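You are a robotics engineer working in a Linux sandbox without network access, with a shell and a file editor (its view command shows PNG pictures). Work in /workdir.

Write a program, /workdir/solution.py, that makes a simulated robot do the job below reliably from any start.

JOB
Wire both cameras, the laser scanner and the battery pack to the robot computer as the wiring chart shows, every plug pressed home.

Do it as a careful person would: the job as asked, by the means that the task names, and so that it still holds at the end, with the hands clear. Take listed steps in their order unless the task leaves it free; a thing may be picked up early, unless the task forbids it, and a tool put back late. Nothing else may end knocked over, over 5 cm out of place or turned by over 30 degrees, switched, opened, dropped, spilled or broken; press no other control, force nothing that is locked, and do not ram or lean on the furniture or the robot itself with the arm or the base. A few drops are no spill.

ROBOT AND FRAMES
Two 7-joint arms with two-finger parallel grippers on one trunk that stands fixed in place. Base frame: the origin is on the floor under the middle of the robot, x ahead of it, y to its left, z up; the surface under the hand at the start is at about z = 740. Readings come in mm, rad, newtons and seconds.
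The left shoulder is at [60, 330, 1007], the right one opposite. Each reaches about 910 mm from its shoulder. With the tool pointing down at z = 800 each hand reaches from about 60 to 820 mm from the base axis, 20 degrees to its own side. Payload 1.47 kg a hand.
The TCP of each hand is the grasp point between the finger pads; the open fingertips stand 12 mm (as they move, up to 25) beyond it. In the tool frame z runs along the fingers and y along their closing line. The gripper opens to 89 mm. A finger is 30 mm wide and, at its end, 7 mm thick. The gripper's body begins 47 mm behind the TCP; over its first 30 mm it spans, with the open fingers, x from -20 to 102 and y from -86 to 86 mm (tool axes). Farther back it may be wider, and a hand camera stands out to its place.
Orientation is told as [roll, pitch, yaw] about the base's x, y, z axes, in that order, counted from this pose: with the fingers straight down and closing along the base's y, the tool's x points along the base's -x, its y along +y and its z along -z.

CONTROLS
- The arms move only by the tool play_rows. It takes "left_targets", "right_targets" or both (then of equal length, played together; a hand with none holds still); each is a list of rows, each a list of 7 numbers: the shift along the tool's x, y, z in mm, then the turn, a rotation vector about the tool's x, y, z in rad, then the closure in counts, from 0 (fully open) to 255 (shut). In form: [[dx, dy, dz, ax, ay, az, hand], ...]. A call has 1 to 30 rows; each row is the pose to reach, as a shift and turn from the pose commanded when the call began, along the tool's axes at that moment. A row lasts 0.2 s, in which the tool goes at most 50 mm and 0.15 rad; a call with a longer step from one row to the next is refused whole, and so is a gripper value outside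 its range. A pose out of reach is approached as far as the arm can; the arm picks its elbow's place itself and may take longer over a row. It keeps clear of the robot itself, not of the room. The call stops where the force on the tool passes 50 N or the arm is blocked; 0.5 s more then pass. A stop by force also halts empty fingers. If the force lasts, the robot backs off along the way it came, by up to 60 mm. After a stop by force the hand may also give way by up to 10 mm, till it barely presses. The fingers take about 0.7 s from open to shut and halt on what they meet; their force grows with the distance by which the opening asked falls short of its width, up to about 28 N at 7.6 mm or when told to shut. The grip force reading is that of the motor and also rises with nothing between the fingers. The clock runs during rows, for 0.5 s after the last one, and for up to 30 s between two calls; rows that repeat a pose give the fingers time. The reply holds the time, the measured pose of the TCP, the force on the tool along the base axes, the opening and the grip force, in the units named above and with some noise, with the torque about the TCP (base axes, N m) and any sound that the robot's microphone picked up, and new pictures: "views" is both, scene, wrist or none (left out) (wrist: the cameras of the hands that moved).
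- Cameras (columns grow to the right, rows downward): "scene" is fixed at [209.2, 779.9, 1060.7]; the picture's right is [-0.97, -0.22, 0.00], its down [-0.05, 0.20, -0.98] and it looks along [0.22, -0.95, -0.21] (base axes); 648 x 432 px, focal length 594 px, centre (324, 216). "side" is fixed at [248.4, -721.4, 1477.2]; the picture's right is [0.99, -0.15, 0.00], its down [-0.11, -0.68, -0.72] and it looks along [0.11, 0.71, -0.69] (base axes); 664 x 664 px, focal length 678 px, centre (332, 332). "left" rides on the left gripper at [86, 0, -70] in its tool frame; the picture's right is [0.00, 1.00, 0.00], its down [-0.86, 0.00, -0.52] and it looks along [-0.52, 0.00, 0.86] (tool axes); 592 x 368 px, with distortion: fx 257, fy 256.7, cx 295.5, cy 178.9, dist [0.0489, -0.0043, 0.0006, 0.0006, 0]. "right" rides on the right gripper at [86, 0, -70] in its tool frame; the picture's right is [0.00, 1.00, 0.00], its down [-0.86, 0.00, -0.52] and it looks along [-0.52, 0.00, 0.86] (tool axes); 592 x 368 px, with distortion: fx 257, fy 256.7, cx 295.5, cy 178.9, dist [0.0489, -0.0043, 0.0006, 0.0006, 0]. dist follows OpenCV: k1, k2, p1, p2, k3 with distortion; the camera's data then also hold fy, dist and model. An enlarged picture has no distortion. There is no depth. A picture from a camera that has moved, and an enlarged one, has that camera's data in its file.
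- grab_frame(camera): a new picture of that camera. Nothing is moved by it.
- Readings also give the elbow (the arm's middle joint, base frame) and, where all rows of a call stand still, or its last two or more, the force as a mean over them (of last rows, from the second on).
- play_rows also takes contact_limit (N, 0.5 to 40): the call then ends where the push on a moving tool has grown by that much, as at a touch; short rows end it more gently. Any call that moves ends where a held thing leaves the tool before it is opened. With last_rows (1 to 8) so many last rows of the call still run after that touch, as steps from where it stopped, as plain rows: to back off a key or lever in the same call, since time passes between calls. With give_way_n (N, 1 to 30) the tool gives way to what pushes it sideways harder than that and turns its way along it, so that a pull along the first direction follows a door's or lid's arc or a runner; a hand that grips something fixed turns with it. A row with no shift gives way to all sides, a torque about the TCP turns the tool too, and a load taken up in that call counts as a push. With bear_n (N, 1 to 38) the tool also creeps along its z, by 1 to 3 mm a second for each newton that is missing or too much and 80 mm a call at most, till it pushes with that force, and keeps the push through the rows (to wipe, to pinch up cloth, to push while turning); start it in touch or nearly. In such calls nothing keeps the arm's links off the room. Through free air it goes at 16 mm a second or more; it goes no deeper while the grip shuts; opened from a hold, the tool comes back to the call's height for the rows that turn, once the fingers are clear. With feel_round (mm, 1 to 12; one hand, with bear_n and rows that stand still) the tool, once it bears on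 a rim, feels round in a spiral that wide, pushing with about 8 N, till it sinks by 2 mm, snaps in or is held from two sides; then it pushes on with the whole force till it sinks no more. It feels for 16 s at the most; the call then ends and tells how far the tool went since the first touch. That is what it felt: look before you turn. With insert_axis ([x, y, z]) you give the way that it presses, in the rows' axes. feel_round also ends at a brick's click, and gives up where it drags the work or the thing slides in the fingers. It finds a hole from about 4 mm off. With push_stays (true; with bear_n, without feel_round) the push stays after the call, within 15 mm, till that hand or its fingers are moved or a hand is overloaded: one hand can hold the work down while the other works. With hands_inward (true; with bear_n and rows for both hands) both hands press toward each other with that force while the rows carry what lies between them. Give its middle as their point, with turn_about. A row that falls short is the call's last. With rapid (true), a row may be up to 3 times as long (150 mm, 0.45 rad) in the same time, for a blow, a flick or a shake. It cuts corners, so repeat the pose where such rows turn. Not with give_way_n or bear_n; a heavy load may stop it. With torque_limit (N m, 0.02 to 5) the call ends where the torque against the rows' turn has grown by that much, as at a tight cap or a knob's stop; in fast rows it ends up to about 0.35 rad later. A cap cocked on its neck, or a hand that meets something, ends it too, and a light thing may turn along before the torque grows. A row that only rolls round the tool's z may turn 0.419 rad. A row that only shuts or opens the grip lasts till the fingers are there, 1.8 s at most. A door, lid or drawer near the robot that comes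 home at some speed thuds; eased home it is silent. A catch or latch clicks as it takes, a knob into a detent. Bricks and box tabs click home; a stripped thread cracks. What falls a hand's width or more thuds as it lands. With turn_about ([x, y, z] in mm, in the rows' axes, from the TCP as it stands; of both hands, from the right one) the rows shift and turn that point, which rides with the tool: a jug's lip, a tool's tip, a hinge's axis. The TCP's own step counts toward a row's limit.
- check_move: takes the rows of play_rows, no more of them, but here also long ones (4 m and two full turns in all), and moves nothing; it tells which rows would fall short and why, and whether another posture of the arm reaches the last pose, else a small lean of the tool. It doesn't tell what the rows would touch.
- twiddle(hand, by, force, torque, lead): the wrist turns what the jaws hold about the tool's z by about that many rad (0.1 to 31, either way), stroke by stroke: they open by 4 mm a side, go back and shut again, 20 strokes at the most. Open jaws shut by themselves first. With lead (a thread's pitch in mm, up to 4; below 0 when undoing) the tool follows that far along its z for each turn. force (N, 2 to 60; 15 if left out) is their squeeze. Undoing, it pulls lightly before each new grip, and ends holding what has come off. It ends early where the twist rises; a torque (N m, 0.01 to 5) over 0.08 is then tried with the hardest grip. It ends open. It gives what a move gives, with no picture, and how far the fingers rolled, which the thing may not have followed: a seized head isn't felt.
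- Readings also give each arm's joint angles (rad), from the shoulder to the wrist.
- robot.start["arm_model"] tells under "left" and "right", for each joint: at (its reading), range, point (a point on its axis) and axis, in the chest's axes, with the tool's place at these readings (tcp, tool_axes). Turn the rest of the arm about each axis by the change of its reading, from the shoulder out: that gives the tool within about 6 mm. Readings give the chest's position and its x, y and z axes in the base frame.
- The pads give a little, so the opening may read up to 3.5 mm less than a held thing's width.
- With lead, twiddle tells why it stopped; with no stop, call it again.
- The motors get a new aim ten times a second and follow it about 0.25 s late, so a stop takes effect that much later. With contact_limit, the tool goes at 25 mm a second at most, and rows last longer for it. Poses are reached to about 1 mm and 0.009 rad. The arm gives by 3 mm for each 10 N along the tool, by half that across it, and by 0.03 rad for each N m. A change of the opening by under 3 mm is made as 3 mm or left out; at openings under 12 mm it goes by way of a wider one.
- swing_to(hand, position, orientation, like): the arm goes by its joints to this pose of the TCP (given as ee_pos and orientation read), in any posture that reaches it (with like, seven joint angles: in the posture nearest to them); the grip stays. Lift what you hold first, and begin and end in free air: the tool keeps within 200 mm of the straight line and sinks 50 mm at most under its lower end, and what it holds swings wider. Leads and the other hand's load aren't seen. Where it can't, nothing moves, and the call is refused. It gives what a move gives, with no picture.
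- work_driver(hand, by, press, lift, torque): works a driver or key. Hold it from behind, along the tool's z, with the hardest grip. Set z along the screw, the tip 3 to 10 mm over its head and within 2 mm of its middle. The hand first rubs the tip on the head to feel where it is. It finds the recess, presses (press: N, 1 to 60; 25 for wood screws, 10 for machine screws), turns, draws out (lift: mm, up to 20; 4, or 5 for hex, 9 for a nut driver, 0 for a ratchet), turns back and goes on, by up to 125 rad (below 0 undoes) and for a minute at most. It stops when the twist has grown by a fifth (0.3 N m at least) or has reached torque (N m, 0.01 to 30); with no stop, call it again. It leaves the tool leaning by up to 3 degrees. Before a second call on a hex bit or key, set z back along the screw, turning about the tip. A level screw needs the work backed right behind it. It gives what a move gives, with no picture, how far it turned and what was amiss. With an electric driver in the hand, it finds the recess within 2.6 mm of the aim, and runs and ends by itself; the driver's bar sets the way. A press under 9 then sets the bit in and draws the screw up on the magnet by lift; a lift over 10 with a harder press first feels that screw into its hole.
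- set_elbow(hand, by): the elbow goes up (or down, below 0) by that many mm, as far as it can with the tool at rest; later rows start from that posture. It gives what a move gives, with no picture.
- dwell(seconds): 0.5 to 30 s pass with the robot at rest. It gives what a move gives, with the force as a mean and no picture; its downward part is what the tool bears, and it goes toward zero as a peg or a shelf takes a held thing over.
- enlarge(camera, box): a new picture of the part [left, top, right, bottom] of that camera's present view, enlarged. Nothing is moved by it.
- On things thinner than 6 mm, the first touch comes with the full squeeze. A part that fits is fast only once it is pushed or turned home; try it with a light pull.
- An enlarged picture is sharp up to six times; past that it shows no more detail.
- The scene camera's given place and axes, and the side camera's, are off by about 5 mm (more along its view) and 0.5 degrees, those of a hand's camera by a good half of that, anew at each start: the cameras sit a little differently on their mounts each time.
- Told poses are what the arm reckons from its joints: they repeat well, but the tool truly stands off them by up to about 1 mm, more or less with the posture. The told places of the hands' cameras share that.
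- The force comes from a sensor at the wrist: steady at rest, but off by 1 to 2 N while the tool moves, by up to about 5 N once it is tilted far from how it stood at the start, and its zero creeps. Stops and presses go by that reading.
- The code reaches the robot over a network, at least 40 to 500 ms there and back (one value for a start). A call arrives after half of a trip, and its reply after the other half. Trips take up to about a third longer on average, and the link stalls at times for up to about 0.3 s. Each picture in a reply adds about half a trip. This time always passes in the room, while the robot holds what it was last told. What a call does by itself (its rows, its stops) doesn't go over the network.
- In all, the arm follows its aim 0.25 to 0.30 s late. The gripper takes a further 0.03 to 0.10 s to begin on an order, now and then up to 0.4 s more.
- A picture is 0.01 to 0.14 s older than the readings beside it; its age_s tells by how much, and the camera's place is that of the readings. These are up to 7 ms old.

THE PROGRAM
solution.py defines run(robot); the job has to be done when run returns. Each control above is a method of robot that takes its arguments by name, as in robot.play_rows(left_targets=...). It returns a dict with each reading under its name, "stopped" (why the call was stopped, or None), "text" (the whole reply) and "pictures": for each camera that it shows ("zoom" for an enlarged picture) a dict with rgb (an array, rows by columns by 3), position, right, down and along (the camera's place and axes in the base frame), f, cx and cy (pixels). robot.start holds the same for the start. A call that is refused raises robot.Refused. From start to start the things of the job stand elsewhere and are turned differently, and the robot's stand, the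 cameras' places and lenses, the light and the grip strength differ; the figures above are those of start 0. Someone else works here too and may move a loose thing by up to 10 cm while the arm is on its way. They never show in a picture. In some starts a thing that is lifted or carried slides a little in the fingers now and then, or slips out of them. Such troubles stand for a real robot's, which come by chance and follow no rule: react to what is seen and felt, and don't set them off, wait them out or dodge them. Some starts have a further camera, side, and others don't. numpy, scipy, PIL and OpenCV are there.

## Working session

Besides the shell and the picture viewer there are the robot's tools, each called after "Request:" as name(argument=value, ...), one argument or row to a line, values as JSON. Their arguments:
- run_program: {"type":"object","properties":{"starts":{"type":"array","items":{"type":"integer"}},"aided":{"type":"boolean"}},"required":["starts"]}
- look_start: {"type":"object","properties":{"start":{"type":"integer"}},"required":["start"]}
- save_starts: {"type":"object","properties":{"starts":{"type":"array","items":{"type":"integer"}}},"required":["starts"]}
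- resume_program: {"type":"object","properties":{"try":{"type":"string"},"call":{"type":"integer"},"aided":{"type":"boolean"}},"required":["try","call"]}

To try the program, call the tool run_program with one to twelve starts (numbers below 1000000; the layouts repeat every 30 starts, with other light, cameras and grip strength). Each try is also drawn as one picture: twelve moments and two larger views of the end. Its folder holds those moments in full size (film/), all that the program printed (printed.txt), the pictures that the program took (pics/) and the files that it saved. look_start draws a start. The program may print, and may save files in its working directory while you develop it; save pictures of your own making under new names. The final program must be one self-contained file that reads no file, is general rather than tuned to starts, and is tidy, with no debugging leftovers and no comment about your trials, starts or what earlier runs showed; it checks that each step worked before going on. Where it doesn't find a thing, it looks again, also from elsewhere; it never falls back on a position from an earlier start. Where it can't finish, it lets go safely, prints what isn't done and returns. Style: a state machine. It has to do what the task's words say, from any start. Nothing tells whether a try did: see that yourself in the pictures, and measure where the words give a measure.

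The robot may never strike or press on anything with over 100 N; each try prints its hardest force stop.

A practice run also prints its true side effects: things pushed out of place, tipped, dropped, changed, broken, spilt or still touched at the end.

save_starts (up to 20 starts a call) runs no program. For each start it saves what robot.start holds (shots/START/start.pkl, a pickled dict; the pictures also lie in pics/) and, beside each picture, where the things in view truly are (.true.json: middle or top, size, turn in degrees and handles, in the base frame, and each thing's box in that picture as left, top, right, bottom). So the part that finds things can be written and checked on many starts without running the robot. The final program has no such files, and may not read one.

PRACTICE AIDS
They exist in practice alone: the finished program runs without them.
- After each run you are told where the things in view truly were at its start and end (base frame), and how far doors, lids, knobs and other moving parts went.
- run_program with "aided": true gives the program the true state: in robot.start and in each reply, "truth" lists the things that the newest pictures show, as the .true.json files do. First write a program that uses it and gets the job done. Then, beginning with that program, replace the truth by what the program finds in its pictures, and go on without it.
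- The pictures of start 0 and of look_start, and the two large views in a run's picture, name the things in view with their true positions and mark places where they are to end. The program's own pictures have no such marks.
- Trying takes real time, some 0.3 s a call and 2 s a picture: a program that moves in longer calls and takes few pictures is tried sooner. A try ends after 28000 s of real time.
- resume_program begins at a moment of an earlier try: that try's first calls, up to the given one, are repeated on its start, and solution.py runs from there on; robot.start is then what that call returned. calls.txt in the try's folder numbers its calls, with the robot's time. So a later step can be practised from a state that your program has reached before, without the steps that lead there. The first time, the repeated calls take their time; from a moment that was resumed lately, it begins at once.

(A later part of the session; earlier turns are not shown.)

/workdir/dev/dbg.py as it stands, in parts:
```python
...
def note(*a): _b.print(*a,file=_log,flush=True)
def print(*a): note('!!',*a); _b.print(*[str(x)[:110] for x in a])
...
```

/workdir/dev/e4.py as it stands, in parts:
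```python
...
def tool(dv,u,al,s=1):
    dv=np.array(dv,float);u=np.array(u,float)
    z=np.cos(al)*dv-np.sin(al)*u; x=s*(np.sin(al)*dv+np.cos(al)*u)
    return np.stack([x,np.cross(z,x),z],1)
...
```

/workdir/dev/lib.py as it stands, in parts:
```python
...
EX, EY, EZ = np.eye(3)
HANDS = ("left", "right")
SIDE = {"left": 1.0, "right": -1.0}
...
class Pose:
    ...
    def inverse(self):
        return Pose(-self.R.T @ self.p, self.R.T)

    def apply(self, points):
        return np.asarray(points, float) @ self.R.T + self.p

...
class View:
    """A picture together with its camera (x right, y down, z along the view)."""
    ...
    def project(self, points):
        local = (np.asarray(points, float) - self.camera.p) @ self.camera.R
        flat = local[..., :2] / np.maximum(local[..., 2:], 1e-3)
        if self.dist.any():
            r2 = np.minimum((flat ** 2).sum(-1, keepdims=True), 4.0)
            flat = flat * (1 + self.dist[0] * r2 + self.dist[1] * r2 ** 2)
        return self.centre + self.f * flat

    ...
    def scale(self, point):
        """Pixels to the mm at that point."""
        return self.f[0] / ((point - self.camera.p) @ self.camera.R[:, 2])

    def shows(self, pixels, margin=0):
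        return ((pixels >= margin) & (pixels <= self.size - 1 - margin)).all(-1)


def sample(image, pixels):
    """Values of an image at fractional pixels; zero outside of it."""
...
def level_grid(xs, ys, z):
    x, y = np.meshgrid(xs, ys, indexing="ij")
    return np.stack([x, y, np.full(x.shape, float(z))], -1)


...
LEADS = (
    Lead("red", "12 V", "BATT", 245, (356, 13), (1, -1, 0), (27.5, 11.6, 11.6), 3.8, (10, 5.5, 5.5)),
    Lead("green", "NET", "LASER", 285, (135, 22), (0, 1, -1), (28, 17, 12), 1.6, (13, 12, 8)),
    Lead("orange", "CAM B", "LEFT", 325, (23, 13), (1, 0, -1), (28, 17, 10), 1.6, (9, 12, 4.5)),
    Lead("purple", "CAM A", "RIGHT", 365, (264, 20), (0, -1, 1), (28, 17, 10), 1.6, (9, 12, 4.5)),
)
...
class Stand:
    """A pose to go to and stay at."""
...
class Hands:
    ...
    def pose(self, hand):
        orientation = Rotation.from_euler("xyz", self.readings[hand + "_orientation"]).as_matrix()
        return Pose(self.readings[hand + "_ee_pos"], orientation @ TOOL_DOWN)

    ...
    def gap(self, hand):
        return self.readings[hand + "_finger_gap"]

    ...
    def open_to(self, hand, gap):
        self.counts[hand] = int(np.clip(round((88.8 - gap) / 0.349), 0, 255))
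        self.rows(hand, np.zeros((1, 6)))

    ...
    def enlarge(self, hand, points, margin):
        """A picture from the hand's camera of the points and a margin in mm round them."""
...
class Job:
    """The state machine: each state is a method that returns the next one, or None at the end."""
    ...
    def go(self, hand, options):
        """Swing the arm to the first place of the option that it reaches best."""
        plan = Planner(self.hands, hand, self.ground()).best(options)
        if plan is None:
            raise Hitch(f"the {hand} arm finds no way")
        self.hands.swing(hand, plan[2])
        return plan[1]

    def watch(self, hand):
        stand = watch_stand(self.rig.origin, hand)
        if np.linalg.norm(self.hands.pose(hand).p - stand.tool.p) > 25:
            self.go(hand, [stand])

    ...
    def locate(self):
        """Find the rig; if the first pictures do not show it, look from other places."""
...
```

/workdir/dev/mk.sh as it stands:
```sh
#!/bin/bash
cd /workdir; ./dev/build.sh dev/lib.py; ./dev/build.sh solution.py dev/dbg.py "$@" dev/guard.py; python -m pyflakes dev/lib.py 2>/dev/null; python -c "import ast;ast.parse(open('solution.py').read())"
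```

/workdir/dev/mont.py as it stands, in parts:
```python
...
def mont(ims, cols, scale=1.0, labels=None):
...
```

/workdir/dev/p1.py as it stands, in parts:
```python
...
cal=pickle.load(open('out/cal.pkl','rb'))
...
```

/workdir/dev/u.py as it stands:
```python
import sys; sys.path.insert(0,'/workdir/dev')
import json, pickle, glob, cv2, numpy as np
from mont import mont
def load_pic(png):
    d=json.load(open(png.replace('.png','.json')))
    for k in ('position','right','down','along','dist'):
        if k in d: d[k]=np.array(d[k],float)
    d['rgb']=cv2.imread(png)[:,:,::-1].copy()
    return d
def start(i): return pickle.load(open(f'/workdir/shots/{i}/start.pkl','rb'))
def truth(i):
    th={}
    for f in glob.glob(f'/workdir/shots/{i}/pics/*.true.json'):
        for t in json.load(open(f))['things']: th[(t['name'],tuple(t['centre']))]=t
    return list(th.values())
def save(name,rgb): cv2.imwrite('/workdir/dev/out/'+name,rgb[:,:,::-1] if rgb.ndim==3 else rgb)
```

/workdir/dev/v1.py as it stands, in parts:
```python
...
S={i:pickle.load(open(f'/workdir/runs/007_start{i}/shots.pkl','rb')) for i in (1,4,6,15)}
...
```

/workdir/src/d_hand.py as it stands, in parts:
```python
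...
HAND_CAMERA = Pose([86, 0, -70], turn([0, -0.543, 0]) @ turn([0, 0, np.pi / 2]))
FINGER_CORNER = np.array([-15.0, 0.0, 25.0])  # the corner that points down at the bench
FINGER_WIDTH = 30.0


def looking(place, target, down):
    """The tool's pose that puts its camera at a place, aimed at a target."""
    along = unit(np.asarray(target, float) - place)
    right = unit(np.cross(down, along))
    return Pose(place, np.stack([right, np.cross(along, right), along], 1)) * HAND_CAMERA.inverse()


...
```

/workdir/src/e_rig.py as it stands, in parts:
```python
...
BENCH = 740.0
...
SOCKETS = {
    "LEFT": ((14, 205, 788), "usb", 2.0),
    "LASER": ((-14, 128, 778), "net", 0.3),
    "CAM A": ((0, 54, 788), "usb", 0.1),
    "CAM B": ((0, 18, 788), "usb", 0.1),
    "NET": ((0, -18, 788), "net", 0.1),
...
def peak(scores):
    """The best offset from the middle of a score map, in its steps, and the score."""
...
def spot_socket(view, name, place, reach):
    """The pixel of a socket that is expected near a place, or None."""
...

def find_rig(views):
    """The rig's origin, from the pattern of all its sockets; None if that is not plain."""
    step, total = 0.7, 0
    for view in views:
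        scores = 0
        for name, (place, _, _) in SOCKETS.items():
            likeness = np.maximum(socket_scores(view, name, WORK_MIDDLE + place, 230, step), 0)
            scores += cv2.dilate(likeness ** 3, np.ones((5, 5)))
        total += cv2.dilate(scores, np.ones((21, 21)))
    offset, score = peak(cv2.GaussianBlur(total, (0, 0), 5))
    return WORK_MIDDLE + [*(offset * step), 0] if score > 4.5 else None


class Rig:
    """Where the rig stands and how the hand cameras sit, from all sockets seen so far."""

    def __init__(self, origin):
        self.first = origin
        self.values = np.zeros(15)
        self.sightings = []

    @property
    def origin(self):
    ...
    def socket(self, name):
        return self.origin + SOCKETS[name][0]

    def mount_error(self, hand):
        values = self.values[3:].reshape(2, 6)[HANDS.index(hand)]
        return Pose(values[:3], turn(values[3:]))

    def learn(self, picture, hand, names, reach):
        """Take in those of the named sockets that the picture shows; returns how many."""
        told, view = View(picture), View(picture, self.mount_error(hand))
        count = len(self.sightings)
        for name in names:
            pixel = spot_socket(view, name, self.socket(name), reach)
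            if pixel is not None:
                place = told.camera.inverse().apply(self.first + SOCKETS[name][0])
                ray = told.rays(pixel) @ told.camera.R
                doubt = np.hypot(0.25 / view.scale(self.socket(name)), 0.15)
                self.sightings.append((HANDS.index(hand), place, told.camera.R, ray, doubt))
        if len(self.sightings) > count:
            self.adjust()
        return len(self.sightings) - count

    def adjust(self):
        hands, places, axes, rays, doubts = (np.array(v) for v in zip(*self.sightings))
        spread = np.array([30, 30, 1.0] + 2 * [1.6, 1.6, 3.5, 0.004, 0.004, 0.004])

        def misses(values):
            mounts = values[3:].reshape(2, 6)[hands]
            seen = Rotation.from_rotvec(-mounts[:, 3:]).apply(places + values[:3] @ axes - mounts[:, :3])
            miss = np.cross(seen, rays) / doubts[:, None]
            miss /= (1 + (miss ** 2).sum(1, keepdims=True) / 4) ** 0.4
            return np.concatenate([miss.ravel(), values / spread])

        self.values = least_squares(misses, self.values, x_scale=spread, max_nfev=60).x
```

```bash
cd /workdir/dev && cat v1.py && python - <<'E'
from p1 import *
ims=[]
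for i in S:
    for h in HANDS:
        p=S[i]['shots']['fing_'+h]; print(i,h,{k:(v if np.size(v)<8 else '..') for k,v in p.items() if k not in('rgb','position','right','down','along')})
        ims.append(p['rgb'][:,:,::-1])
cv2.imwrite('out/a.png',mont(ims[:4]+[cv2.imread('../runs/009_start24/'+f) for f in sorted(__import__('os').listdir('../runs/009_start24')) if 'close' in f][:2],3,0.9))
print(cal['m'])
E
```

```text
from u import *
S={i:pickle.load(open(f'/workdir/runs/007_start{i}/shots.pkl','rb')) for i in (1,4,6,15)}
print(list(S[1]['shots'].keys()))
for i in S: print(i,S[i]['rig'])
def m(name,keys,cols,scale=1,st=(1,4,6,15)):
    ims=[S[i]['shots'][k]['rgb'][:,:,::-1] for i in st for k in keys]
    cv2.imwrite('/workdir/dev/out/'+name,mont(ims,cols,scale,[f'{i} {k}' for i in st for k in keys]))
if __name__=='__main__':
    m('a.png',['watch_left','near_left','far_left'],3,st=(1,4,15))
    m('b.png',['hov_left','low_left','hov_right'],3,st=(1,4,6,15))
['watch_left', 'near_left', 'far_left', 'fing_left', 'watch_right', 'near_right', 'far_right', 'fing_right', 'plug0_left', 'plug0_right', 'plug1_left', 'plug1_right', 'plug2_left', 'plug2_right', 'pre_left', 'prez_left', 'hov_left', 'other_left', 'low_left', 'dev0_left', 'dev1_left', 'top_left', 'pre_right', 'prez_right', 'hov_right', 'other_right', 'low_right', 'dev0_right', 'dev1_right', 'top_right']
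1 [475. 120.   0.]
4 [625.  70.   0.]
6 [525.  70.   0.]
15 [525. -80.   0.]
1 left {'f': 1281.9, 'cx': 295.9, 'cy': -17.6, 'age_s': 0.023, 'hand': 'left', 'tool': {'p': array([ 314.4,  406. , 1062.6]), 'R': array([[-0.98,  0.  , -0.21],
       [ 0.13,  0.78, -0.61],
       [ 0.17, -0.63, -0.76]])}, 'gap': 29.6, 'truth': '..'}
1 right {'f': 1281.9, 'cx': 295.9, 'cy': -17.6, 'age_s': 0.032, 'hand': 'right', 'tool': {'p': array([ 313.8, -165.2, 1062.6]), 'R': array([[-0.98, -0.  , -0.21],
       [-0.14,  0.78,  0.62],
       [ 0.16,  0.63, -0.76]])}, 'gap': 29.6, 'truth': '..'}
4 left {'f': 1281.9, 'cx': 295.9, 'cy': -17.6, 'age_s': 0.03, 'hand': 'left', 'tool': {'p': array([ 464.1,  355.5, 1062.7]), 'R': array([[-0.98,  0.  , -0.21],
       [ 0.14,  0.78, -0.61],
       [ 0.17, -0.63, -0.76]])}, 'gap': 29.6, 'truth': '..'}
4 right {'f': 1281.9, 'cx': 295.9, 'cy': -17.6, 'age_s': 0.029, 'hand': 'right', 'tool': {'p': array([ 464.6, -215.6, 1062.2]), 'R': array([[-0.98,  0.  , -0.21],
       [-0.13,  0.78,  0.61],
       [ 0.17,  0.63, -0.76]])}, 'gap': 29.6, 'truth': '..'}
6 left {'f': 1281.9, 'cx': 295.9, 'cy': -17.6, 'age_s': 0.084, 'hand': 'left', 'tool': {'p': array([ 364. ,  355.7, 1062.4]), 'R': array([[-0.98, -0.  , -0.21],
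       [ 0.13,  0.78, -0.61],
       [ 0.17, -0.63, -0.76]])}, 'gap': 30.2, 'truth': '..'}
6 right {'f': 1281.9, 'cx': 295.9, 'cy': -17.6, 'age_s': 0.089, 'hand': 'right', 'tool': {'p': array([ 363.9, -215.9, 1062.3]), 'R': array([[-0.98, -0.  , -0.21],
       [-0.13,  0.78,  0.61],
       [ 0.16,  0.63, -0.76]])}, 'gap': 29.5, 'truth': '..'}
15 left {'f': 1281.9, 'cx': 295.9, 'cy': -17.6, 'age_s': 0.031, 'hand': 'left', 'tool': {'p': array([ 363.9,  205.4, 1062.4]), 'R': array([[-0.98, -0.  , -0.21],
       [ 0.13,  0.78, -0.61],
       [ 0.17, -0.63, -0.76]])}, 'gap': 29.4, 'truth': '..'}
15 right {'f': 1281.9, 'cx': 295.9, 'cy': -17.6, 'age_s': 0.037, 'hand': 'right', 'tool': {'p': array([ 364.3, -365.9, 1062.7]), 'R': array([[-0.98, -0.  , -0.21],
       [-0.13,  0.78,  0.61],
       [ 0.16,  0.63, -0.76]])}, 'gap': 29.4, 'truth': '..'}
[[[-0.99  2.46 -5.03 -0.    0.    0.  ]
  [ 2.09 -0.27  1.33 -0.    0.   -0.01]]

 [[-0.86 -0.67 -1.01  0.   -0.   -0.  ]
  [-0.43  2.44  1.91  0.   -0.    0.  ]]

 [[ 0.37 -0.3   5.71  0.   -0.   -0.  ]
  [ 0.05  1.   -1.76 -0.01 -0.   -0.01]]

 [[ 1.45  1.11  1.19  0.   -0.   -0.  ]
  [-1.46  0.38  3.17 -0.   -0.   -0.  ]]]
```

View /workdir/dev/out/a.png

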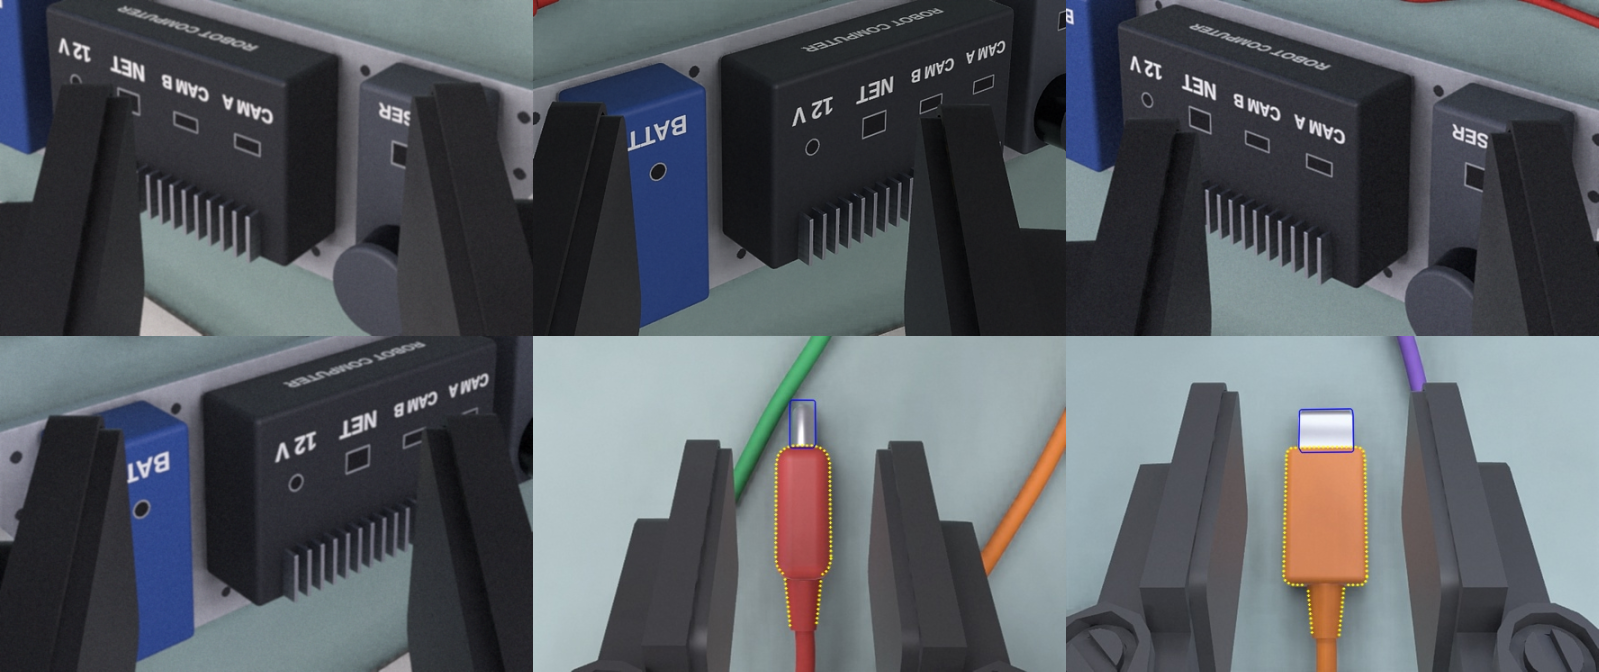

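```bash
cd /workdir && cp -r src dev/src_009 && python - <<'E'
import re
def sub(f,a,b):
    s=open(f).read(); assert s.count(a)==1,(f,a,s.count(a)); open(f,'w').write(s.replace(a,b))
# hand
sub('src/d_hand.py','''FINGER_CORNER = np.array([-15.0, 0.0, 25.0])  # the corner that points down at the bench
FINGER_WIDTH = 30.0
''','''FINGER_WIDTH, FINGER_THICKNESS, FINGER_END = 30.0, 7.0, 25.0
''')
# rig
sub('src/e_rig.py','''def find_rig(views):''','''def spot_fingertip(view, tool, corner):
    """The pixel of a finger's outer corner, given in the tool's frame, against the bench; or None."""
    step, outward = 0.1, np.sign(corner[1])
    axes = np.array([[0, outward, 0], [0, 0, 1]])
    offsets = level_grid(*2 * [step * np.arange(-110, 111)], 0)[..., :2]
    light = sample(view.rgb.max(2).astype(np.float32), view.project(tool.apply(corner + offsets @ axes)))
    dark, bright = np.percentile(light, [3, 80])
    patch = np.clip((light - dark) / (bright - dark + 1), 0.35, 0.7).astype(np.float32)
    patch += np.random.default_rng(0).normal(0, 0.01, patch.shape).astype(np.float32)
    pattern = np.clip(offsets[80:-80, 80:-80].max(2) / 0.3 + 0.5, 0, 1).astype(np.float32)
    offset, score = peak(cv2.matchTemplate(patch, pattern, cv2.TM_CCOEFF_NORMED))
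    return view.project(tool.apply(corner + step * offset @ axes)) if score > 0.85 else None


def find_rig(views):''')
s=open('src/e_rig.py').read()
a=s.index('    def learn(self'); b=s.index('    def adjust(self)')
s=s[:a]+'''    def learn_sockets(self, picture, hand, names, reach):
        """Take in those of the named sockets that the picture shows.

        Returns for each the place on its line of sight that is nearest to where it should be.
        """
        told, view = View(picture), View(picture, self.mount_error(hand))
        pixels = {name: spot_socket(view, name, self.socket(name), reach) for name in names}
        pixels = {name: pixel for name, pixel in pixels.items() if pixel is not None}
        for name, pixel in pixels.items():
            doubt = np.hypot(0.25 / view.scale(self.socket(name)), 0.6)
            self.add(hand, told, pixel, self.first + SOCKETS[name][0], told.camera.R, doubt)
        self.adjust()
        view = View(picture, self.mount_error(hand))
        rays = {name: view.rays(pixel) for name, pixel in pixels.items()}
        return {name: view.camera.p + ray * ((self.socket(name) - view.camera.p) @ ray) for name, ray in rays.items()}

    def learn_fingers(self, picture, hand, tool, corners):
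        """Take in the fingers' corners, given in the tool's frame; returns whether the picture shows them."""
        told, view = View(picture), View(picture, self.mount_error(hand))
        pixels = [spot_fingertip(view, tool, corner) for corner in corners]
        if any(pixel is None for pixel in pixels):
            return False
        for corner, pixel in zip(corners, pixels):
            self.add(hand, told, pixel, tool.apply(corner), np.zeros((3, 3)), 0.1)
        self.adjust()
        return True

    def add(self, hand, told, pixel, place, moves_with_rig, doubt):
        ray = told.rays(pixel) @ told.camera.R
        self.sightings.append((HANDS.index(hand), told.camera.inverse().apply(place), moves_with_rig, ray, doubt))

'''+s[b:]
s=s.replace('''    def adjust(self):
''','''    def adjust(self):
        if not self.sightings:
            return
''').replace("miss /= (1 + (miss ** 2).sum(1, keepdims=True) / 4) ** 0.4","miss /= (1 + axes.any((1, 2))[:, None] * (miss ** 2).sum(1, keepdims=True) / 6) ** 0.4")
s=s.replace("from all sockets seen so far","from all sockets and fingertips seen so far")
open('src/e_rig.py','w').write(s)
E
cat > dev/x1.py <<'E'
# experiment: calibration pictures
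BUDGET=(60,400)
def main(robot):
    J=Job(robot); J.locate(); H=J.hands; out={'pics':[],'truth':[t for t in robot.start.get('truth',[])]}
    for h in HANDS: H.open_to(h,36); J.watch(h)
    def shot(h,kind,pts,m):
        p=H.enlarge(h,pts,m); out['pics'].append(dict(p,hand=h,kind=kind,tp=H.pose(h).p,tR=H.pose(h).R,gap=H.gap(h),count=H.counts[h])); return p
    allp=[J.rig.socket(n) for n in SOCKETS]; ports=[J.rig.socket(l.port) for l in LEADS]
    for h in HANDS: J.rig.learn_sockets(shot(h,'watch',allp,30),h,SOCKETS,15)
    o=J.rig.origin
    for h in HANDS:
        J.go(h,[Stand(looking(o+[x,SIDE[h]*y,960],o+[-70,0,BENCH],-EX)) for x in (-110,-70) for y in (-30,20,70)])
        note(h,len(J.rig.learn_sockets(shot(h,'top',ports,20),h,SOCKETS,9)))
        shot(h,'fing',H.pose(h).apply([[15,-25,25],[15,25,25]]),12)
        m=o+788*EZ
        for k,(pl,dn) in enumerate((([-140,0,120],EX),([-30,0,130],SIDE[h]*EY))):
            try:
                J.go(h,[Stand(looking(m+pl+[0,SIDE[h]*y,0],m+[10,0,0],dn)) for y in (-30,20,70)])
                note(h,len(J.rig.learn_sockets(shot(h,'near%d'%k,ports,20),h,SOCKETS,9)))
            except Hitch as e: note(e)
        J.watch(h)
    out['origin']=J.rig.first; _pickle.dump(out,open('cal.pkl','wb'))
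E
sed -i 's/^FINGER_WIDTH, FINGER_THICKNESS, FINGER_END = .*/&\nFINGER_CORNER = np.array([-15.0, 0.0, 25.0])/' src/d_hand.py; ./dev/mk.sh dev/x1.py
```

```text
(no output)
```

Request:
run_program(
  starts=[0,1,2,3,4,5,7,8,10,11,12,13],
  aided=true,
)

```text
start 0: the program ran to its end; ended at 55 s after 39 calls; force stops 0; side effects: none; picture: runs/010_start0/film.png
truly, at the start (base frame, mm): green lead middle [336.0, 16.0, 743.0]; green plug middle [338.0, 184.0, 746.0], turned -1.0 degrees; green plug middle [334.0, -151.0, 746.0], turned -1.0 degrees; red lead middle [385.0, -99.0, 743.0]; red plug middle [379.0, 46.0, 746.0], turned 2.0 degrees; red plug middle [389.0, -245.0, 746.0], turned 2.0 degrees; orange lead middle [314.0, -126.0, 743.0]; orange plug middle [317.0, 59.0, 745.0], turned -8.0 degrees; orange plug middle [342.0, -308.0, 745.0], turned 12.0 degrees; purple lead middle [259.0, -62.0, 743.0]; purple plug middle [260.0, 143.0, 745.0], turned 0.0 degrees; purple plug middle [259.0, -267.0, 745.0], turned 0.0 degrees; drive unit middle [288.0, -382.0, 771.0], turned -90.0 degrees; battery middle [395.0, -380.0, 751.0], turned -86.0 degrees
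truly, at the end (base frame, mm): green lead middle [336.0, 16.0, 743.0]; green plug middle [338.0, 184.0, 746.0], turned -1.0 degrees; green plug middle [334.0, -151.0, 746.0], turned -1.0 degrees; red lead middle [385.0, -99.0, 743.0]; red plug middle [379.0, 46.0, 746.0], turned 2.0 degrees; red plug middle [389.0, -245.0, 746.0], turned 2.0 degrees; orange lead middle [314.0, -126.0, 743.0]; orange plug middle [317.0, 59.0, 745.0], turned -8.0 degrees; orange plug middle [342.0, -308.0, 745.0], turned 12.0 degrees; purple lead middle [259.0, -62.0, 743.0]; purple plug middle [260.0, 143.0, 745.0], turned 0.0 degrees; purple plug middle [259.0, -267.0, 745.0], turned 0.0 degrees; drive unit middle [288.0, -382.0, 771.0], turned -90.0 degrees; battery middle [395.0, -380.0, 751.0], turned -86.0 degrees; drive unit middle [288.0, -468.0, 771.0], turned -90.0 degrees; motor board middle [395.0, -460.0, 751.0], turned -93.0 degrees
real start 12:31:23
real end 12:32:22 59 cpu 2 {'play_rows': [2, 2.2], 'swing_to': [27, 40.6], 'enlarge': [10, 13.4]}

start 1: the program crashed; ended at 10 s after 7 calls; force stops 0; side effects: none; picture: runs/010_start1/film.png
truly, at the start (base frame, mm): green lead middle [345.0, 72.0, 743.0]; green plug middle [341.0, 240.0, 746.0], turned 1.0 degrees; green plug middle [349.0, -95.0, 746.0], turned 1.0 degrees; red lead middle [395.0, 95.0, 743.0]; red plug middle [390.0, 241.0, 746.0], turned 1.0 degrees; red plug middle [397.0, -50.0, 746.0], turned 1.0 degrees; orange lead middle [284.0, 107.0, 743.0]; orange plug middle [295.0, 293.0, 745.0], turned -4.0 degrees; orange plug middle [272.0, -78.0, 745.0], turned -4.0 degrees; purple lead middle [236.0, 133.0, 743.0]; purple plug middle [236.0, 338.0, 745.0],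 turned 0.0 degrees; purple plug middle [236.0, -73.0, 745.0], turned 0.0 degrees; wiring chart middle [729.0, 138.0, 873.0], turned -98.0 degrees; battery middle [395.0, -230.0, 751.0], turned -86.0 degrees; top deck middle [505.0, -270.0, 748.0], turned -88.0 degrees; drive unit middle [288.0, -232.0, 771.0], turned -90.0 degrees
truly, at the end (base frame, mm): green lead middle [345.0, 72.0, 743.0]; green plug middle [341.0, 240.0, 746.0], turned 1.0 degrees; green plug middle [349.0, -95.0, 746.0], turned 1.0 degrees; red lead middle [395.0, 95.0, 743.0]; red plug middle [390.0, 241.0, 746.0], turned 1.0 degrees; red plug middle [397.0, -50.0, 746.0], turned 1.0 degrees; orange lead middle [284.0, 107.0, 743.0]; orange plug middle [295.0, 293.0, 745.0], turned -4.0 degrees; orange plug middle [272.0, -78.0, 745.0], turned -4.0 degrees; purple lead middle [236.0, 133.0, 743.0]; purple plug middle [236.0, 338.0, 745.0], turned 0.0 degrees; purple plug middle [236.0, -73.0, 745.0], turned 0.0 degrees; drive unit middle [288.0, -232.0, 771.0], turned -90.0 degrees; battery middle [395.0, -230.0, 751.0], turned -86.0 degrees; drive unit middle [288.0, -318.0, 771.0], turned -90.0 degrees; motor board middle [395.0, -310.0, 751.0], turned -93.0 degrees
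real start 12:32:14
Traceback (most recent call last):
  File "solution.py", line 1380, in run
    try: main(g)
         ~~~~^^^
  File "solution.py", line 1347, in main
    J.go(h,[Stand(looking(o+[x,SIDE[h]*y,960],o+[-70,0,BENCH],-EX)) for x in (-110,-70) for y in (-30,20,70)])
    ~~~~^^^^^^^^^^^^^^^^^^^^^^^^^^^^^^^^^^^^^^^^^^^^^^^^^^^^^^^^^^^^^^^^^^^^^^^^^^^^^^^^^^^^^^^^^^^^^^^^^^^^^^
  File "solution.py", line 1037, in go
    raise Hitch(f"the {hand} arm finds no way")
<run_path>.Hitch: the left arm finds no way

start 2: the program ran to its end; ended at 54 s after 39 calls; force stops 0; side effects: none; picture: runs/010_start2/film.png
truly, at the start (base frame, mm): green lead middle [326.0, 33.0, 743.0]; green plug middle [304.0, 199.0, 746.0], turned 7.0 degrees; green plug middle [347.0, -133.0, 746.0], turned 7.0 degrees; red lead middle [377.0, -79.0, 743.0]; red plug middle [347.0, 64.0, 746.0], turned 12.0 degrees; red plug middle [407.0, -221.0, 746.0], turned 12.0 degrees; orange lead middle [311.0, -84.0, 743.0]; orange plug middle [268.0, 97.0, 745.0], turned 13.0 degrees; orange plug middle [354.0, -264.0, 745.0], turned 13.0 degrees; purple lead middle [242.0, 50.0, 743.0]; purple plug middle [260.0, 254.0, 745.0], turned -5.0 degrees; purple plug middle [224.0, -155.0, 745.0], turned -5.0 degrees; battery middle [395.0, -330.0, 751.0], turned -86.0 degrees; drive unit middle [288.0, -332.0, 771.0], turned -90.0 degrees; top deck middle [505.0, -370.0, 748.0], turned -88.0 degrees; motor board middle [395.0, -410.0, 751.0], turned -93.0 degrees
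truly, at the end (base frame, mm): green lead middle [326.0, 33.0, 743.0]; green plug middle [304.0, 199.0, 746.0], turned 7.0 degrees; green plug middle [347.0, -133.0, 746.0], turned 7.0 degrees; red lead middle [377.0, -79.0, 743.0]; red plug middle [347.0, 64.0, 746.0], turned 12.0 degrees; red plug middle [407.0, -221.0, 746.0], turned 12.0 degrees; orange lead middle [311.0, -84.0, 743.0]; orange plug middle [268.0, 97.0, 745.0], turned 13.0 degrees; orange plug middle [354.0, -264.0, 745.0], turned 13.0 degrees; purple lead middle [242.0, 50.0, 743.0]; purple plug middle [260.0, 254.0, 745.0], turned -5.0 degrees; purple plug middle [224.0, -155.0, 745.0], turned -5.0 degrees; drive unit middle [288.0, -332.0, 771.0], turned -90.0 degrees; battery middle [395.0, -330.0, 751.0], turned -86.0 degrees; drive unit middle [288.0, -418.0, 771.0], turned -90.0 degrees; motor board middle [395.0, -410.0, 751.0], turned -93.0 degrees
real start 12:31:47
real end 12:32:46 59 cpu 3 {'play_rows': [2, 2.3], 'swing_to': [27, 41.2], 'enlarge': [10, 12.9]}

start 3: the program crashed; ended at 40 s after 25 calls; force stops 0; side effects: none; picture: runs/010_start3/film.png
truly, at the start (base frame, mm): green lead middle [367.0, -39.0, 743.0]; green plug middle [366.0, 128.0, 746.0], turned -1.0 degrees; green plug middle [380.0, -206.0, 746.0], turned 6.0 degrees; red lead middle [375.0, -134.0, 743.0]; red plug middle [376.0, 12.0, 746.0], turned 0.0 degrees; red plug middle [378.0, -280.0, 746.0], turned 4.0 degrees; orange lead middle [279.0, -166.0, 743.0]; orange plug middle [275.0, 18.0, 745.0], turned -9.0 degrees; orange plug middle [302.0, -349.0, 745.0], turned 0.0 degrees; purple lead middle [293.0, -69.0, 743.0]; purple plug middle [293.0, 136.0, 745.0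], turned -1.0 degrees; purple plug middle [268.0, -269.0, 745.0], turned -20.0 degrees; drive unit middle [288.0, -432.0, 771.0], turned -90.0 degrees; battery middle [395.0, -430.0, 751.0], turned -86.0 degrees; wiring chart middle [703.0, -84.0, 873.0], turned -89.0 degrees; drive unit middle [288.0, -518.0, 771.0], turned -90.0 degrees
truly, at the end (base frame, mm): green lead middle [367.0, -39.0, 743.0]; green plug middle [366.0, 128.0, 746.0], turned -1.0 degrees; green plug middle [380.0, -206.0, 746.0], turned 6.0 degrees; red lead middle [375.0, -134.0, 743.0]; red plug middle [376.0, 12.0, 746.0], turned 0.0 degrees; red plug middle [378.0, -280.0, 746.0], turned 4.0 degrees; orange lead middle [279.0, -166.0, 743.0]; orange plug middle [275.0, 18.0, 745.0], turned -9.0 degrees; orange plug middle [302.0, -349.0, 745.0], turned 0.0 degrees; purple lead middle [293.0, -69.0, 743.0]; purple plug middle [293.0, 136.0, 745.0], turned -1.0 degrees; purple plug middle [268.0, -269.0, 745.0], turned -20.0 degrees; drive unit middle [288.0, -432.0, 771.0], turned -90.0 degrees; battery middle [395.0, -430.0, 751.0], turned -86.0 degrees; drive unit middle [288.0, -518.0, 771.0], turned -90.0 degrees; motor board middle [395.0, -510.0, 751.0], turned -93.0 degrees
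real start 12:31:23
Traceback (most recent call last):
  File "solution.py", line 1380, in run
    try: main(g)
         ~~~~^^^
  File "solution.py", line 1347, in main
    J.go(h,[Stand(looking(o+[x,SIDE[h]*y,960],o+[-70,0,BENCH],-EX)) for x in (-110,-70) for y in (-30,20,70)])
    ~~~~^^^^^^^^^^^^^^^^^^^^^^^^^^^^^^^^^^^^^^^^^^^^^^^^^^^^^^^^^^^^^^^^^^^^^^^^^^^^^^^^^^^^^^^^^^^^^^^^^^^^^^
  File "solution.py", line 1037, in go
    raise Hitch(f"the {hand} arm finds no way")
<run_path>.Hitch: the right arm finds no way

start 4: the program ran to its end; ended at 61 s after 39 calls; force stops 0; side effects: none; picture: runs/010_start4/film.png
truly, at the start (base frame, mm): green lead middle [512.0, 75.0, 743.0]; green plug middle [490.0, 241.0, 746.0], turned 7.0 degrees; green plug middle [533.0, -91.0, 746.0], turned 7.0 degrees; red lead middle [550.0, 123.0, 743.0]; red plug middle [548.0, 269.0, 746.0], turned 0.0 degrees; red plug middle [550.0, -23.0, 746.0], turned 0.0 degrees; orange lead middle [431.0, 80.0, 743.0]; orange plug middle [425.0, 266.0, 745.0], turned 2.0 degrees; orange plug middle [436.0, -105.0, 745.0], turned 2.0 degrees; purple lead middle [383.0, 16.0, 743.0]; purple plug middle [378.0, 222.0, 745.0], turned 1.0 degrees; purple plug middle [388.0, -189.0, 745.0], turned 1.0 degrees; drive unit middle [437.0, -282.0, 771.0], turned -90.0 degrees; battery middle [545.0, -280.0, 751.0], turned -86.0 degrees; drive unit middle [437.0, -368.0, 771.0], turned -90.0 degrees; motor board middle [545.0, -360.0, 751.0], turned -93.0 degrees
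truly, at the end (base frame, mm): green lead middle [512.0, 75.0, 743.0]; green plug middle [490.0, 241.0, 746.0], turned 7.0 degrees; green plug middle [533.0, -91.0, 746.0], turned 7.0 degrees; red lead middle [550.0, 123.0, 743.0]; red plug middle [548.0, 269.0, 746.0], turned 0.0 degrees; red plug middle [550.0, -23.0, 746.0], turned 0.0 degrees; orange lead middle [431.0, 80.0, 743.0]; orange plug middle [425.0, 266.0, 745.0], turned 2.0 degrees; orange plug middle [436.0, -105.0, 745.0], turned 2.0 degrees; purple lead middle [383.0, 16.0, 743.0]; purple plug middle [378.0, 222.0, 745.0], turned 1.0 degrees; purple plug middle [388.0, -189.0, 745.0], turned 1.0 degrees; drive unit middle [437.0, -282.0, 771.0], turned -90.0 degrees; battery middle [545.0, -280.0, 751.0], turned -86.0 degrees; drive unit middle [437.0, -368.0, 771.0], turned -90.0 degrees; motor board middle [545.0, -360.0, 751.0], turned -93.0 degrees
real start 12:31:22
real end 12:32:27 65 cpu 2 {'play_rows': [2, 2.8], 'swing_to': [27, 42.9], 'enlarge': [10, 16.4]}

start 5: the program ran to its end; ended at 53 s after 39 calls; force stops 0; side effects: none; picture: runs/010_start5/film.png
truly, at the start (base frame, mm): green lead middle [476.0, 90.0, 743.0]; green plug middle [471.0, 258.0, 746.0], turned 2.0 degrees; green plug middle [481.0, -77.0, 746.0], turned 2.0 degrees; red lead middle [511.0, 140.0, 743.0]; red plug middle [518.0, 285.0, 746.0], turned 1.0 degrees; red plug middle [507.0, -4.0, 746.0], turned 6.0 degrees; orange lead middle [500.0, -16.0, 743.0]; orange plug middle [492.0, 168.0, 746.0], turned 4.0 degrees; orange plug middle [513.0, -200.0, 745.0], turned 3.0 degrees; purple lead middle [388.0, 40.0, 743.0]; purple plug middle [385.0, 245.0, 745.0],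 turned 1.0 degrees; purple plug middle [391.0, -165.0, 745.0], turned 1.0 degrees; drive unit middle [438.0, -282.0, 771.0], turned -90.0 degrees; drive unit middle [438.0, -368.0, 771.0], turned -90.0 degrees; battery middle [545.0, -280.0, 751.0], turned -86.0 degrees; motor board middle [545.0, -360.0, 751.0], turned -93.0 degrees
truly, at the end (base frame, mm): green lead middle [476.0, 90.0, 743.0]; green plug middle [471.0, 258.0, 746.0], turned 2.0 degrees; green plug middle [481.0, -77.0, 746.0], turned 2.0 degrees; red lead middle [511.0, 140.0, 743.0]; red plug middle [518.0, 285.0, 746.0], turned 1.0 degrees; red plug middle [507.0, -4.0, 746.0], turned 6.0 degrees; orange lead middle [500.0, -16.0, 743.0]; orange plug middle [492.0, 168.0, 746.0], turned 4.0 degrees; orange plug middle [513.0, -200.0, 745.0], turned 3.0 degrees; purple lead middle [388.0, 40.0, 743.0]; purple plug middle [385.0, 245.0, 745.0], turned 1.0 degrees; purple plug middle [391.0, -165.0, 745.0], turned 1.0 degrees; drive unit middle [438.0, -282.0, 771.0], turned -90.0 degrees; battery middle [545.0, -280.0, 751.0], turned -86.0 degrees; motor board middle [545.0, -360.0, 751.0], turned -93.0 degrees; top deck middle [655.0, -320.0, 748.0], turned -88.0 degrees
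real start 12:32:16
real end 12:33:10 54 cpu 3 {'play_rows': [2, 2.6], 'swing_to': [27, 35.1], 'enlarge': [10, 13.6]}

start 7: the program ran to its end; ended at 50 s after 37 calls; force stops 0; side effects: none; picture: runs/010_start7/film.png
truly, at the start (base frame, mm): green lead middle [505.0, -46.0, 743.0]; green plug middle [481.0, 120.0, 746.0], turned 8.0 degrees; green plug middle [528.0, -212.0, 746.0], turned 8.0 degrees; red lead middle [536.0, 103.0, 743.0]; red plug middle [525.0, 248.0, 746.0], turned 4.0 degrees; red plug middle [547.0, -43.0, 746.0], turned 4.0 degrees; orange lead middle [442.0, -62.0, 743.0]; orange plug middle [427.0, 123.0, 745.0], turned 4.0 degrees; orange plug middle [455.0, -247.0, 745.0], turned 4.0 degrees; purple lead middle [385.0, -18.0, 743.0]; purple plug middle [395.0, 187.0, 745.0], turned -3.0 degrees; purple plug middle [375.0, -223.0, 745.0], turned -3.0 degrees; drive unit middle [438.0, -332.0, 771.0], turned -90.0 degrees; battery middle [545.0, -330.0, 751.0], turned -86.0 degrees; drive unit middle [438.0, -418.0, 771.0], turned -90.0 degrees; motor board middle [545.0, -410.0, 751.0], turned -93.0 degrees
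truly, at the end (base frame, mm): green lead middle [505.0, -46.0, 743.0]; green plug middle [481.0, 120.0, 746.0], turned 8.0 degrees; green plug middle [528.0, -212.0, 746.0], turned 8.0 degrees; red lead middle [536.0, 103.0, 743.0]; red plug middle [525.0, 248.0, 746.0], turned 4.0 degrees; red plug middle [547.0, -43.0, 746.0], turned 4.0 degrees; orange lead middle [442.0, -62.0, 743.0]; orange plug middle [427.0, 123.0, 745.0], turned 4.0 degrees; orange plug middle [455.0, -247.0, 745.0], turned 4.0 degrees; purple lead middle [385.0, -18.0, 743.0]; purple plug middle [395.0, 187.0, 745.0], turned -3.0 degrees; purple plug middle [375.0, -223.0, 745.0], turned -3.0 degrees; drive unit middle [438.0, -332.0, 771.0], turned -90.0 degrees; battery middle [545.0, -330.0, 751.0], turned -86.0 degrees; motor board middle [545.0, -410.0, 751.0], turned -93.0 degrees; top deck middle [655.0, -370.0, 748.0], turned -88.0 degrees
real start 12:31:49
real end 12:32:42 53 cpu 3 {'play_rows': [2, 2.8], 'swing_to': [25, 33.9], 'enlarge': [10, 13.4]}

start 8: the program crashed; ended at 10 s after 7 calls; force stops 0; side effects: none; picture: runs/010_start8/film.png
truly, at the start (base frame, mm): green lead middle [389.0, 187.0, 743.0]; green plug middle [404.0, 353.0, 746.0], turned -5.0 degrees; green plug middle [373.0, 20.0, 746.0], turned -5.0 degrees; red lead middle [428.0, 65.0, 743.0]; red plug middle [422.0, 211.0, 746.0], turned 2.0 degrees; red plug middle [432.0, -80.0, 746.0], turned 2.0 degrees; orange lead middle [329.0, 148.0, 743.0]; orange plug middle [334.0, 333.0, 745.0], turned -2.0 degrees; orange plug middle [323.0, -38.0, 745.0], turned -2.0 degrees; purple lead middle [276.0, 59.0, 743.0]; purple plug middle [269.0, 265.0, 745.0], turned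 2.0 degrees; purple plug middle [282.0, -146.0, 745.0], turned 2.0 degrees; drive unit middle [337.0, -232.0, 771.0], turned -90.0 degrees; battery middle [445.0, -230.0, 751.0], turned -86.0 degrees; drive unit middle [337.0, -318.0, 771.0], turned -90.0 degrees; motor board middle [445.0, -310.0, 751.0], turned -93.0 degrees
truly, at the end (base frame, mm): green lead middle [389.0, 187.0, 743.0]; green plug middle [404.0, 353.0, 746.0], turned -5.0 degrees; green plug middle [373.0, 20.0, 746.0], turned -5.0 degrees; red lead middle [428.0, 65.0, 743.0]; red plug middle [422.0, 211.0, 746.0], turned 2.0 degrees; red plug middle [432.0, -80.0, 746.0], turned 2.0 degrees; orange lead middle [329.0, 148.0, 743.0]; orange plug middle [334.0, 333.0, 745.0], turned -2.0 degrees; orange plug middle [323.0, -38.0, 745.0], turned -2.0 degrees; purple lead middle [276.0, 59.0, 743.0]; purple plug middle [269.0, 265.0, 745.0], turned 2.0 degrees; purple plug middle [282.0, -146.0, 745.0], turned 2.0 degrees; drive unit middle [337.0, -232.0, 771.0], turned -90.0 degrees; battery middle [445.0, -230.0, 751.0], turned -86.0 degrees; drive unit middle [337.0, -318.0, 771.0], turned -90.0 degrees; motor board middle [445.0, -310.0, 751.0], turned -93.0 degrees
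real start 12:31:24
Traceback (most recent call last):
  File "solution.py", line 1380, in run
    try: main(g)
         ~~~~^^^
  File "solution.py", line 1347, in main
    J.go(h,[Stand(looking(o+[x,SIDE[h]*y,960],o+[-70,0,BENCH],-EX)) for x in (-110,-70) for y in (-30,20,70)])
    ~~~~^^^^^^^^^^^^^^^^^^^^^^^^^^^^^^^^^^^^^^^^^^^^^^^^^^^^^^^^^^^^^^^^^^^^^^^^^^^^^^^^^^^^^^^^^^^^^^^^^^^^^^
  File "solution.py", line 1037, in go
    raise Hitch(f"the {hand} arm finds no way")
<run_path>.Hitch: the left arm finds no way

start 10: the program ran to its end; ended at 49 s after 39 calls; force stops 0; side effects: none; picture: runs/010_start10/film.png
truly, at the start (base frame, mm): green lead middle [468.0, -15.0, 743.0]; green plug middle [465.0, 152.0, 746.0], turned 1.0 degrees; green plug middle [471.0, -182.0, 746.0], turned 1.0 degrees; red lead middle [546.0, -40.0, 743.0]; red plug middle [552.0, 106.0, 746.0], turned -3.0 degrees; red plug middle [539.0, -186.0, 746.0], turned -3.0 degrees; orange lead middle [432.0, -76.0, 743.0]; orange plug middle [427.0, 109.0, 745.0], turned 1.0 degrees; orange plug middle [437.0, -261.0, 745.0], turned 1.0 degrees; purple lead middle [375.0, -77.0, 743.0]; purple plug middle [361.0, 128.0, 745.0], turned 4.0 degrees; purple plug middle [388.0, -282.0, 745.0], turned 4.0 degrees; drive unit middle [438.0, -382.0, 771.0], turned -90.0 degrees; battery middle [545.0, -380.0, 751.0], turned -86.0 degrees; drive unit middle [438.0, -468.0, 771.0], turned -90.0 degrees; motor board middle [545.0, -460.0, 751.0], turned -93.0 degrees
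truly, at the end (base frame, mm): green lead middle [468.0, -15.0, 743.0]; green plug middle [465.0, 152.0, 746.0], turned 1.0 degrees; green plug middle [471.0, -182.0, 746.0], turned 1.0 degrees; red lead middle [546.0, -40.0, 743.0]; red plug middle [552.0, 106.0, 746.0], turned -3.0 degrees; red plug middle [539.0, -186.0, 746.0], turned -3.0 degrees; orange lead middle [432.0, -76.0, 743.0]; orange plug middle [427.0, 109.0, 745.0], turned 1.0 degrees; orange plug middle [437.0, -261.0, 745.0], turned 1.0 degrees; purple lead middle [375.0, -77.0, 743.0]; purple plug middle [361.0, 128.0, 745.0], turned 4.0 degrees; purple plug middle [388.0, -282.0, 745.0], turned 4.0 degrees; drive unit middle [438.0, -382.0, 771.0], turned -90.0 degrees; battery middle [545.0, -380.0, 751.0], turned -86.0 degrees; drive unit middle [438.0, -468.0, 771.0], turned -90.0 degrees; motor board middle [545.0, -460.0, 751.0], turned -93.0 degrees
real start 12:32:15
real end 12:33:09 54 cpu 3 {'play_rows': [2, 3.5], 'swing_to': [27, 37.2], 'enlarge': [10, 10.9]}

start 11: the program crashed; ended at 25 s after 21 calls; force stops 0; side effects: none; picture: runs/010_start11/film.png
truly, at the start (base frame, mm): green lead middle [420.0, 117.0, 743.0]; green plug middle [406.0, 283.0, 746.0], turned 4.0 degrees; green plug middle [444.0, -49.0, 746.0], turned 10.0 degrees; red lead middle [482.0, -25.0, 743.0]; red plug middle [482.0, 120.0, 746.0], turned 0.0 degrees; red plug middle [480.0, -171.0, 746.0], turned 0.0 degrees; orange lead middle [408.0, 19.0, 743.0]; orange plug middle [393.0, 203.0, 745.0], turned 4.0 degrees; orange plug middle [423.0, -167.0, 745.0], turned 5.0 degrees; purple lead middle [336.0, 53.0, 743.0]; purple plug middle [350.0, 258.0, 745.0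], turned -4.0 degrees; purple plug middle [323.0, -152.0, 745.0], turned -4.0 degrees; drive unit middle [387.0, -282.0, 771.0], turned -90.0 degrees; battery middle [495.0, -280.0, 751.0], turned -86.0 degrees
truly, at the end (base frame, mm): green lead middle [420.0, 117.0, 743.0]; green plug middle [406.0, 283.0, 746.0], turned 4.0 degrees; green plug middle [444.0, -49.0, 746.0], turned 10.0 degrees; red lead middle [482.0, -25.0, 743.0]; red plug middle [482.0, 120.0, 746.0], turned 0.0 degrees; red plug middle [480.0, -171.0, 746.0], turned 0.0 degrees; orange lead middle [408.0, 19.0, 743.0]; orange plug middle [393.0, 203.0, 745.0], turned 4.0 degrees; orange plug middle [423.0, -167.0, 745.0], turned 5.0 degrees; purple lead middle [336.0, 53.0, 743.0]; purple plug middle [350.0, 258.0, 745.0], turned -4.0 degrees; purple plug middle [323.0, -152.0, 745.0], turned -4.0 degrees; wiring chart middle [810.0, 76.0, 873.0], turned -83.0 degrees; drive unit middle [387.0, -282.0, 771.0], turned -90.0 degrees; battery middle [495.0, -280.0, 751.0], turned -86.0 degrees; drive unit middle [387.0, -368.0, 771.0], turned -90.0 degrees
real start 12:31:48
Traceback (most recent call last):
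  File "solution.py", line 1380, in run
    try: main(g)
         ~~~~^^^
  File "solution.py", line 1356, in main
    J.watch(h)
    ~~~~~~~^^^
  File "solution.py", line 1044, in watch
    self.go(hand, [stand])
    ~~~~~~~^^^^^^^^^^^^^^^
  File "solution.py", line 1037, in go
    raise Hitch(f"the {hand} arm finds no way")
<run_path>.Hitch: the left arm finds no way

start 12: the program ran to its end; ended at 52 s after 37 calls; force stops 0; side effects: none; picture: runs/010_start12/film.png
truly, at the start (base frame, mm): green lead middle [336.0, 104.0, 743.0]; green plug middle [369.0, 268.0, 746.0], turned -14.0 degrees; green plug middle [311.0, -61.0, 746.0], turned -7.0 degrees; red lead middle [371.0, 55.0, 743.0]; red plug middle [367.0, 201.0, 746.0], turned 1.0 degrees; red plug middle [374.0, -90.0, 746.0], turned 1.0 degrees; orange lead middle [311.0, 168.0, 744.0]; orange plug middle [374.0, 342.0, 745.0], turned -17.0 degrees; orange plug middle [214.0, 13.0, 745.0], turned -44.0 degrees; purple lead middle [280.0, 110.0, 743.0]; purple plug middle [294.0, 314.0, 745.0], turned -4.0 degrees; purple plug middle [266.0, -95.0, 745.0], turned -9.0 degrees; drive unit middle [287.0, -232.0, 771.0], turned -90.0 degrees; battery middle [395.0, -230.0, 751.0], turned -86.0 degrees; drive unit middle [287.0, -318.0, 771.0], turned -90.0 degrees; motor board middle [395.0, -310.0, 751.0], turned -93.0 degrees
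truly, at the end (base frame, mm): green lead middle [336.0, 104.0, 743.0]; green plug middle [369.0, 268.0, 746.0], turned -14.0 degrees; green plug middle [311.0, -61.0, 746.0], turned -7.0 degrees; red lead middle [371.0, 55.0, 743.0]; red plug middle [367.0, 201.0, 746.0], turned 1.0 degrees; red plug middle [374.0, -90.0, 746.0], turned 1.0 degrees; orange lead middle [311.0, 168.0, 744.0]; orange plug middle [374.0, 342.0, 745.0], turned -17.0 degrees; orange plug middle [214.0, 13.0, 745.0], turned -44.0 degrees; purple lead middle [280.0, 110.0, 743.0]; purple plug middle [294.0, 314.0, 745.0], turned -4.0 degrees; purple plug middle [266.0, -95.0, 745.0], turned -9.0 degrees; drive unit middle [287.0, -232.0, 771.0], turned -90.0 degrees; battery middle [395.0, -230.0, 751.0], turned -86.0 degrees; drive unit middle [287.0, -318.0, 771.0], turned -90.0 degrees; motor board middle [395.0, -310.0, 751.0], turned -93.0 degrees
real start 12:31:49
real end 12:32:46 56 cpu 3 {'play_rows': [2, 2.4], 'swing_to': [25, 37.1], 'enlarge': [10, 14.5]}

start 13: the program ran to its end; ended at 55 s after 38 calls; force stops 0; side effects: none; picture: runs/010_start13/film.png
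truly, at the start (base frame, mm): green lead middle [388.0, -31.0, 743.0]; green plug middle [399.0, 136.0, 746.0], turned -4.0 degrees; green plug middle [376.0, -198.0, 746.0], turned -4.0 degrees; red lead middle [447.0, -4.0, 743.0]; red plug middle [458.0, 142.0, 746.0], turned -5.0 degrees; red plug middle [435.0, -149.0, 746.0], turned -5.0 degrees; orange lead middle [331.0, -82.0, 743.0]; orange plug middle [361.0, 96.0, 745.0], turned 4.0 degrees; orange plug middle [274.0, -257.0, 745.0], turned -14.0 degrees; purple lead middle [317.0, 34.0, 744.0]; purple plug middle [273.0, 233.0, 745.0], turned 9.0 degrees; purple plug middle [345.0, -167.0, 745.0], turned -3.0 degrees; drive unit middle [338.0, -332.0, 771.0], turned -90.0 degrees; battery middle [445.0, -330.0, 751.0], turned -86.0 degrees; top deck middle [555.0, -370.0, 748.0], turned -88.0 degrees; motor board middle [445.0, -410.0, 751.0], turned -93.0 degrees
truly, at the end (base frame, mm): green lead middle [388.0, -31.0, 743.0]; green plug middle [399.0, 136.0, 746.0], turned -4.0 degrees; green plug middle [376.0, -198.0, 746.0], turned -4.0 degrees; red lead middle [447.0, -4.0, 743.0]; red plug middle [458.0, 142.0, 746.0], turned -5.0 degrees; red plug middle [435.0, -149.0, 746.0], turned -5.0 degrees; orange lead middle [331.0, -82.0, 743.0]; orange plug middle [361.0, 96.0, 745.0], turned 4.0 degrees; orange plug middle [274.0, -257.0, 745.0], turned -14.0 degrees; purple lead middle [317.0, 34.0, 744.0]; purple plug middle [273.0, 233.0, 745.0], turned 9.0 degrees; purple plug middle [345.0, -167.0, 745.0], turned -3.0 degrees; drive unit middle [338.0, -332.0, 771.0], turned -90.0 degrees; battery middle [445.0, -330.0, 751.0], turned -86.0 degrees; drive unit middle [338.0, -418.0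, 771.0], turned -90.0 degrees; motor board middle [445.0, -410.0, 751.0], turned -93.0 degrees
real start 12:32:17
real end 12:33:14 56 cpu 3 {'play_rows': [2, 2.7], 'swing_to': [26, 39.8], 'enlarge': [10, 11.6]}
```

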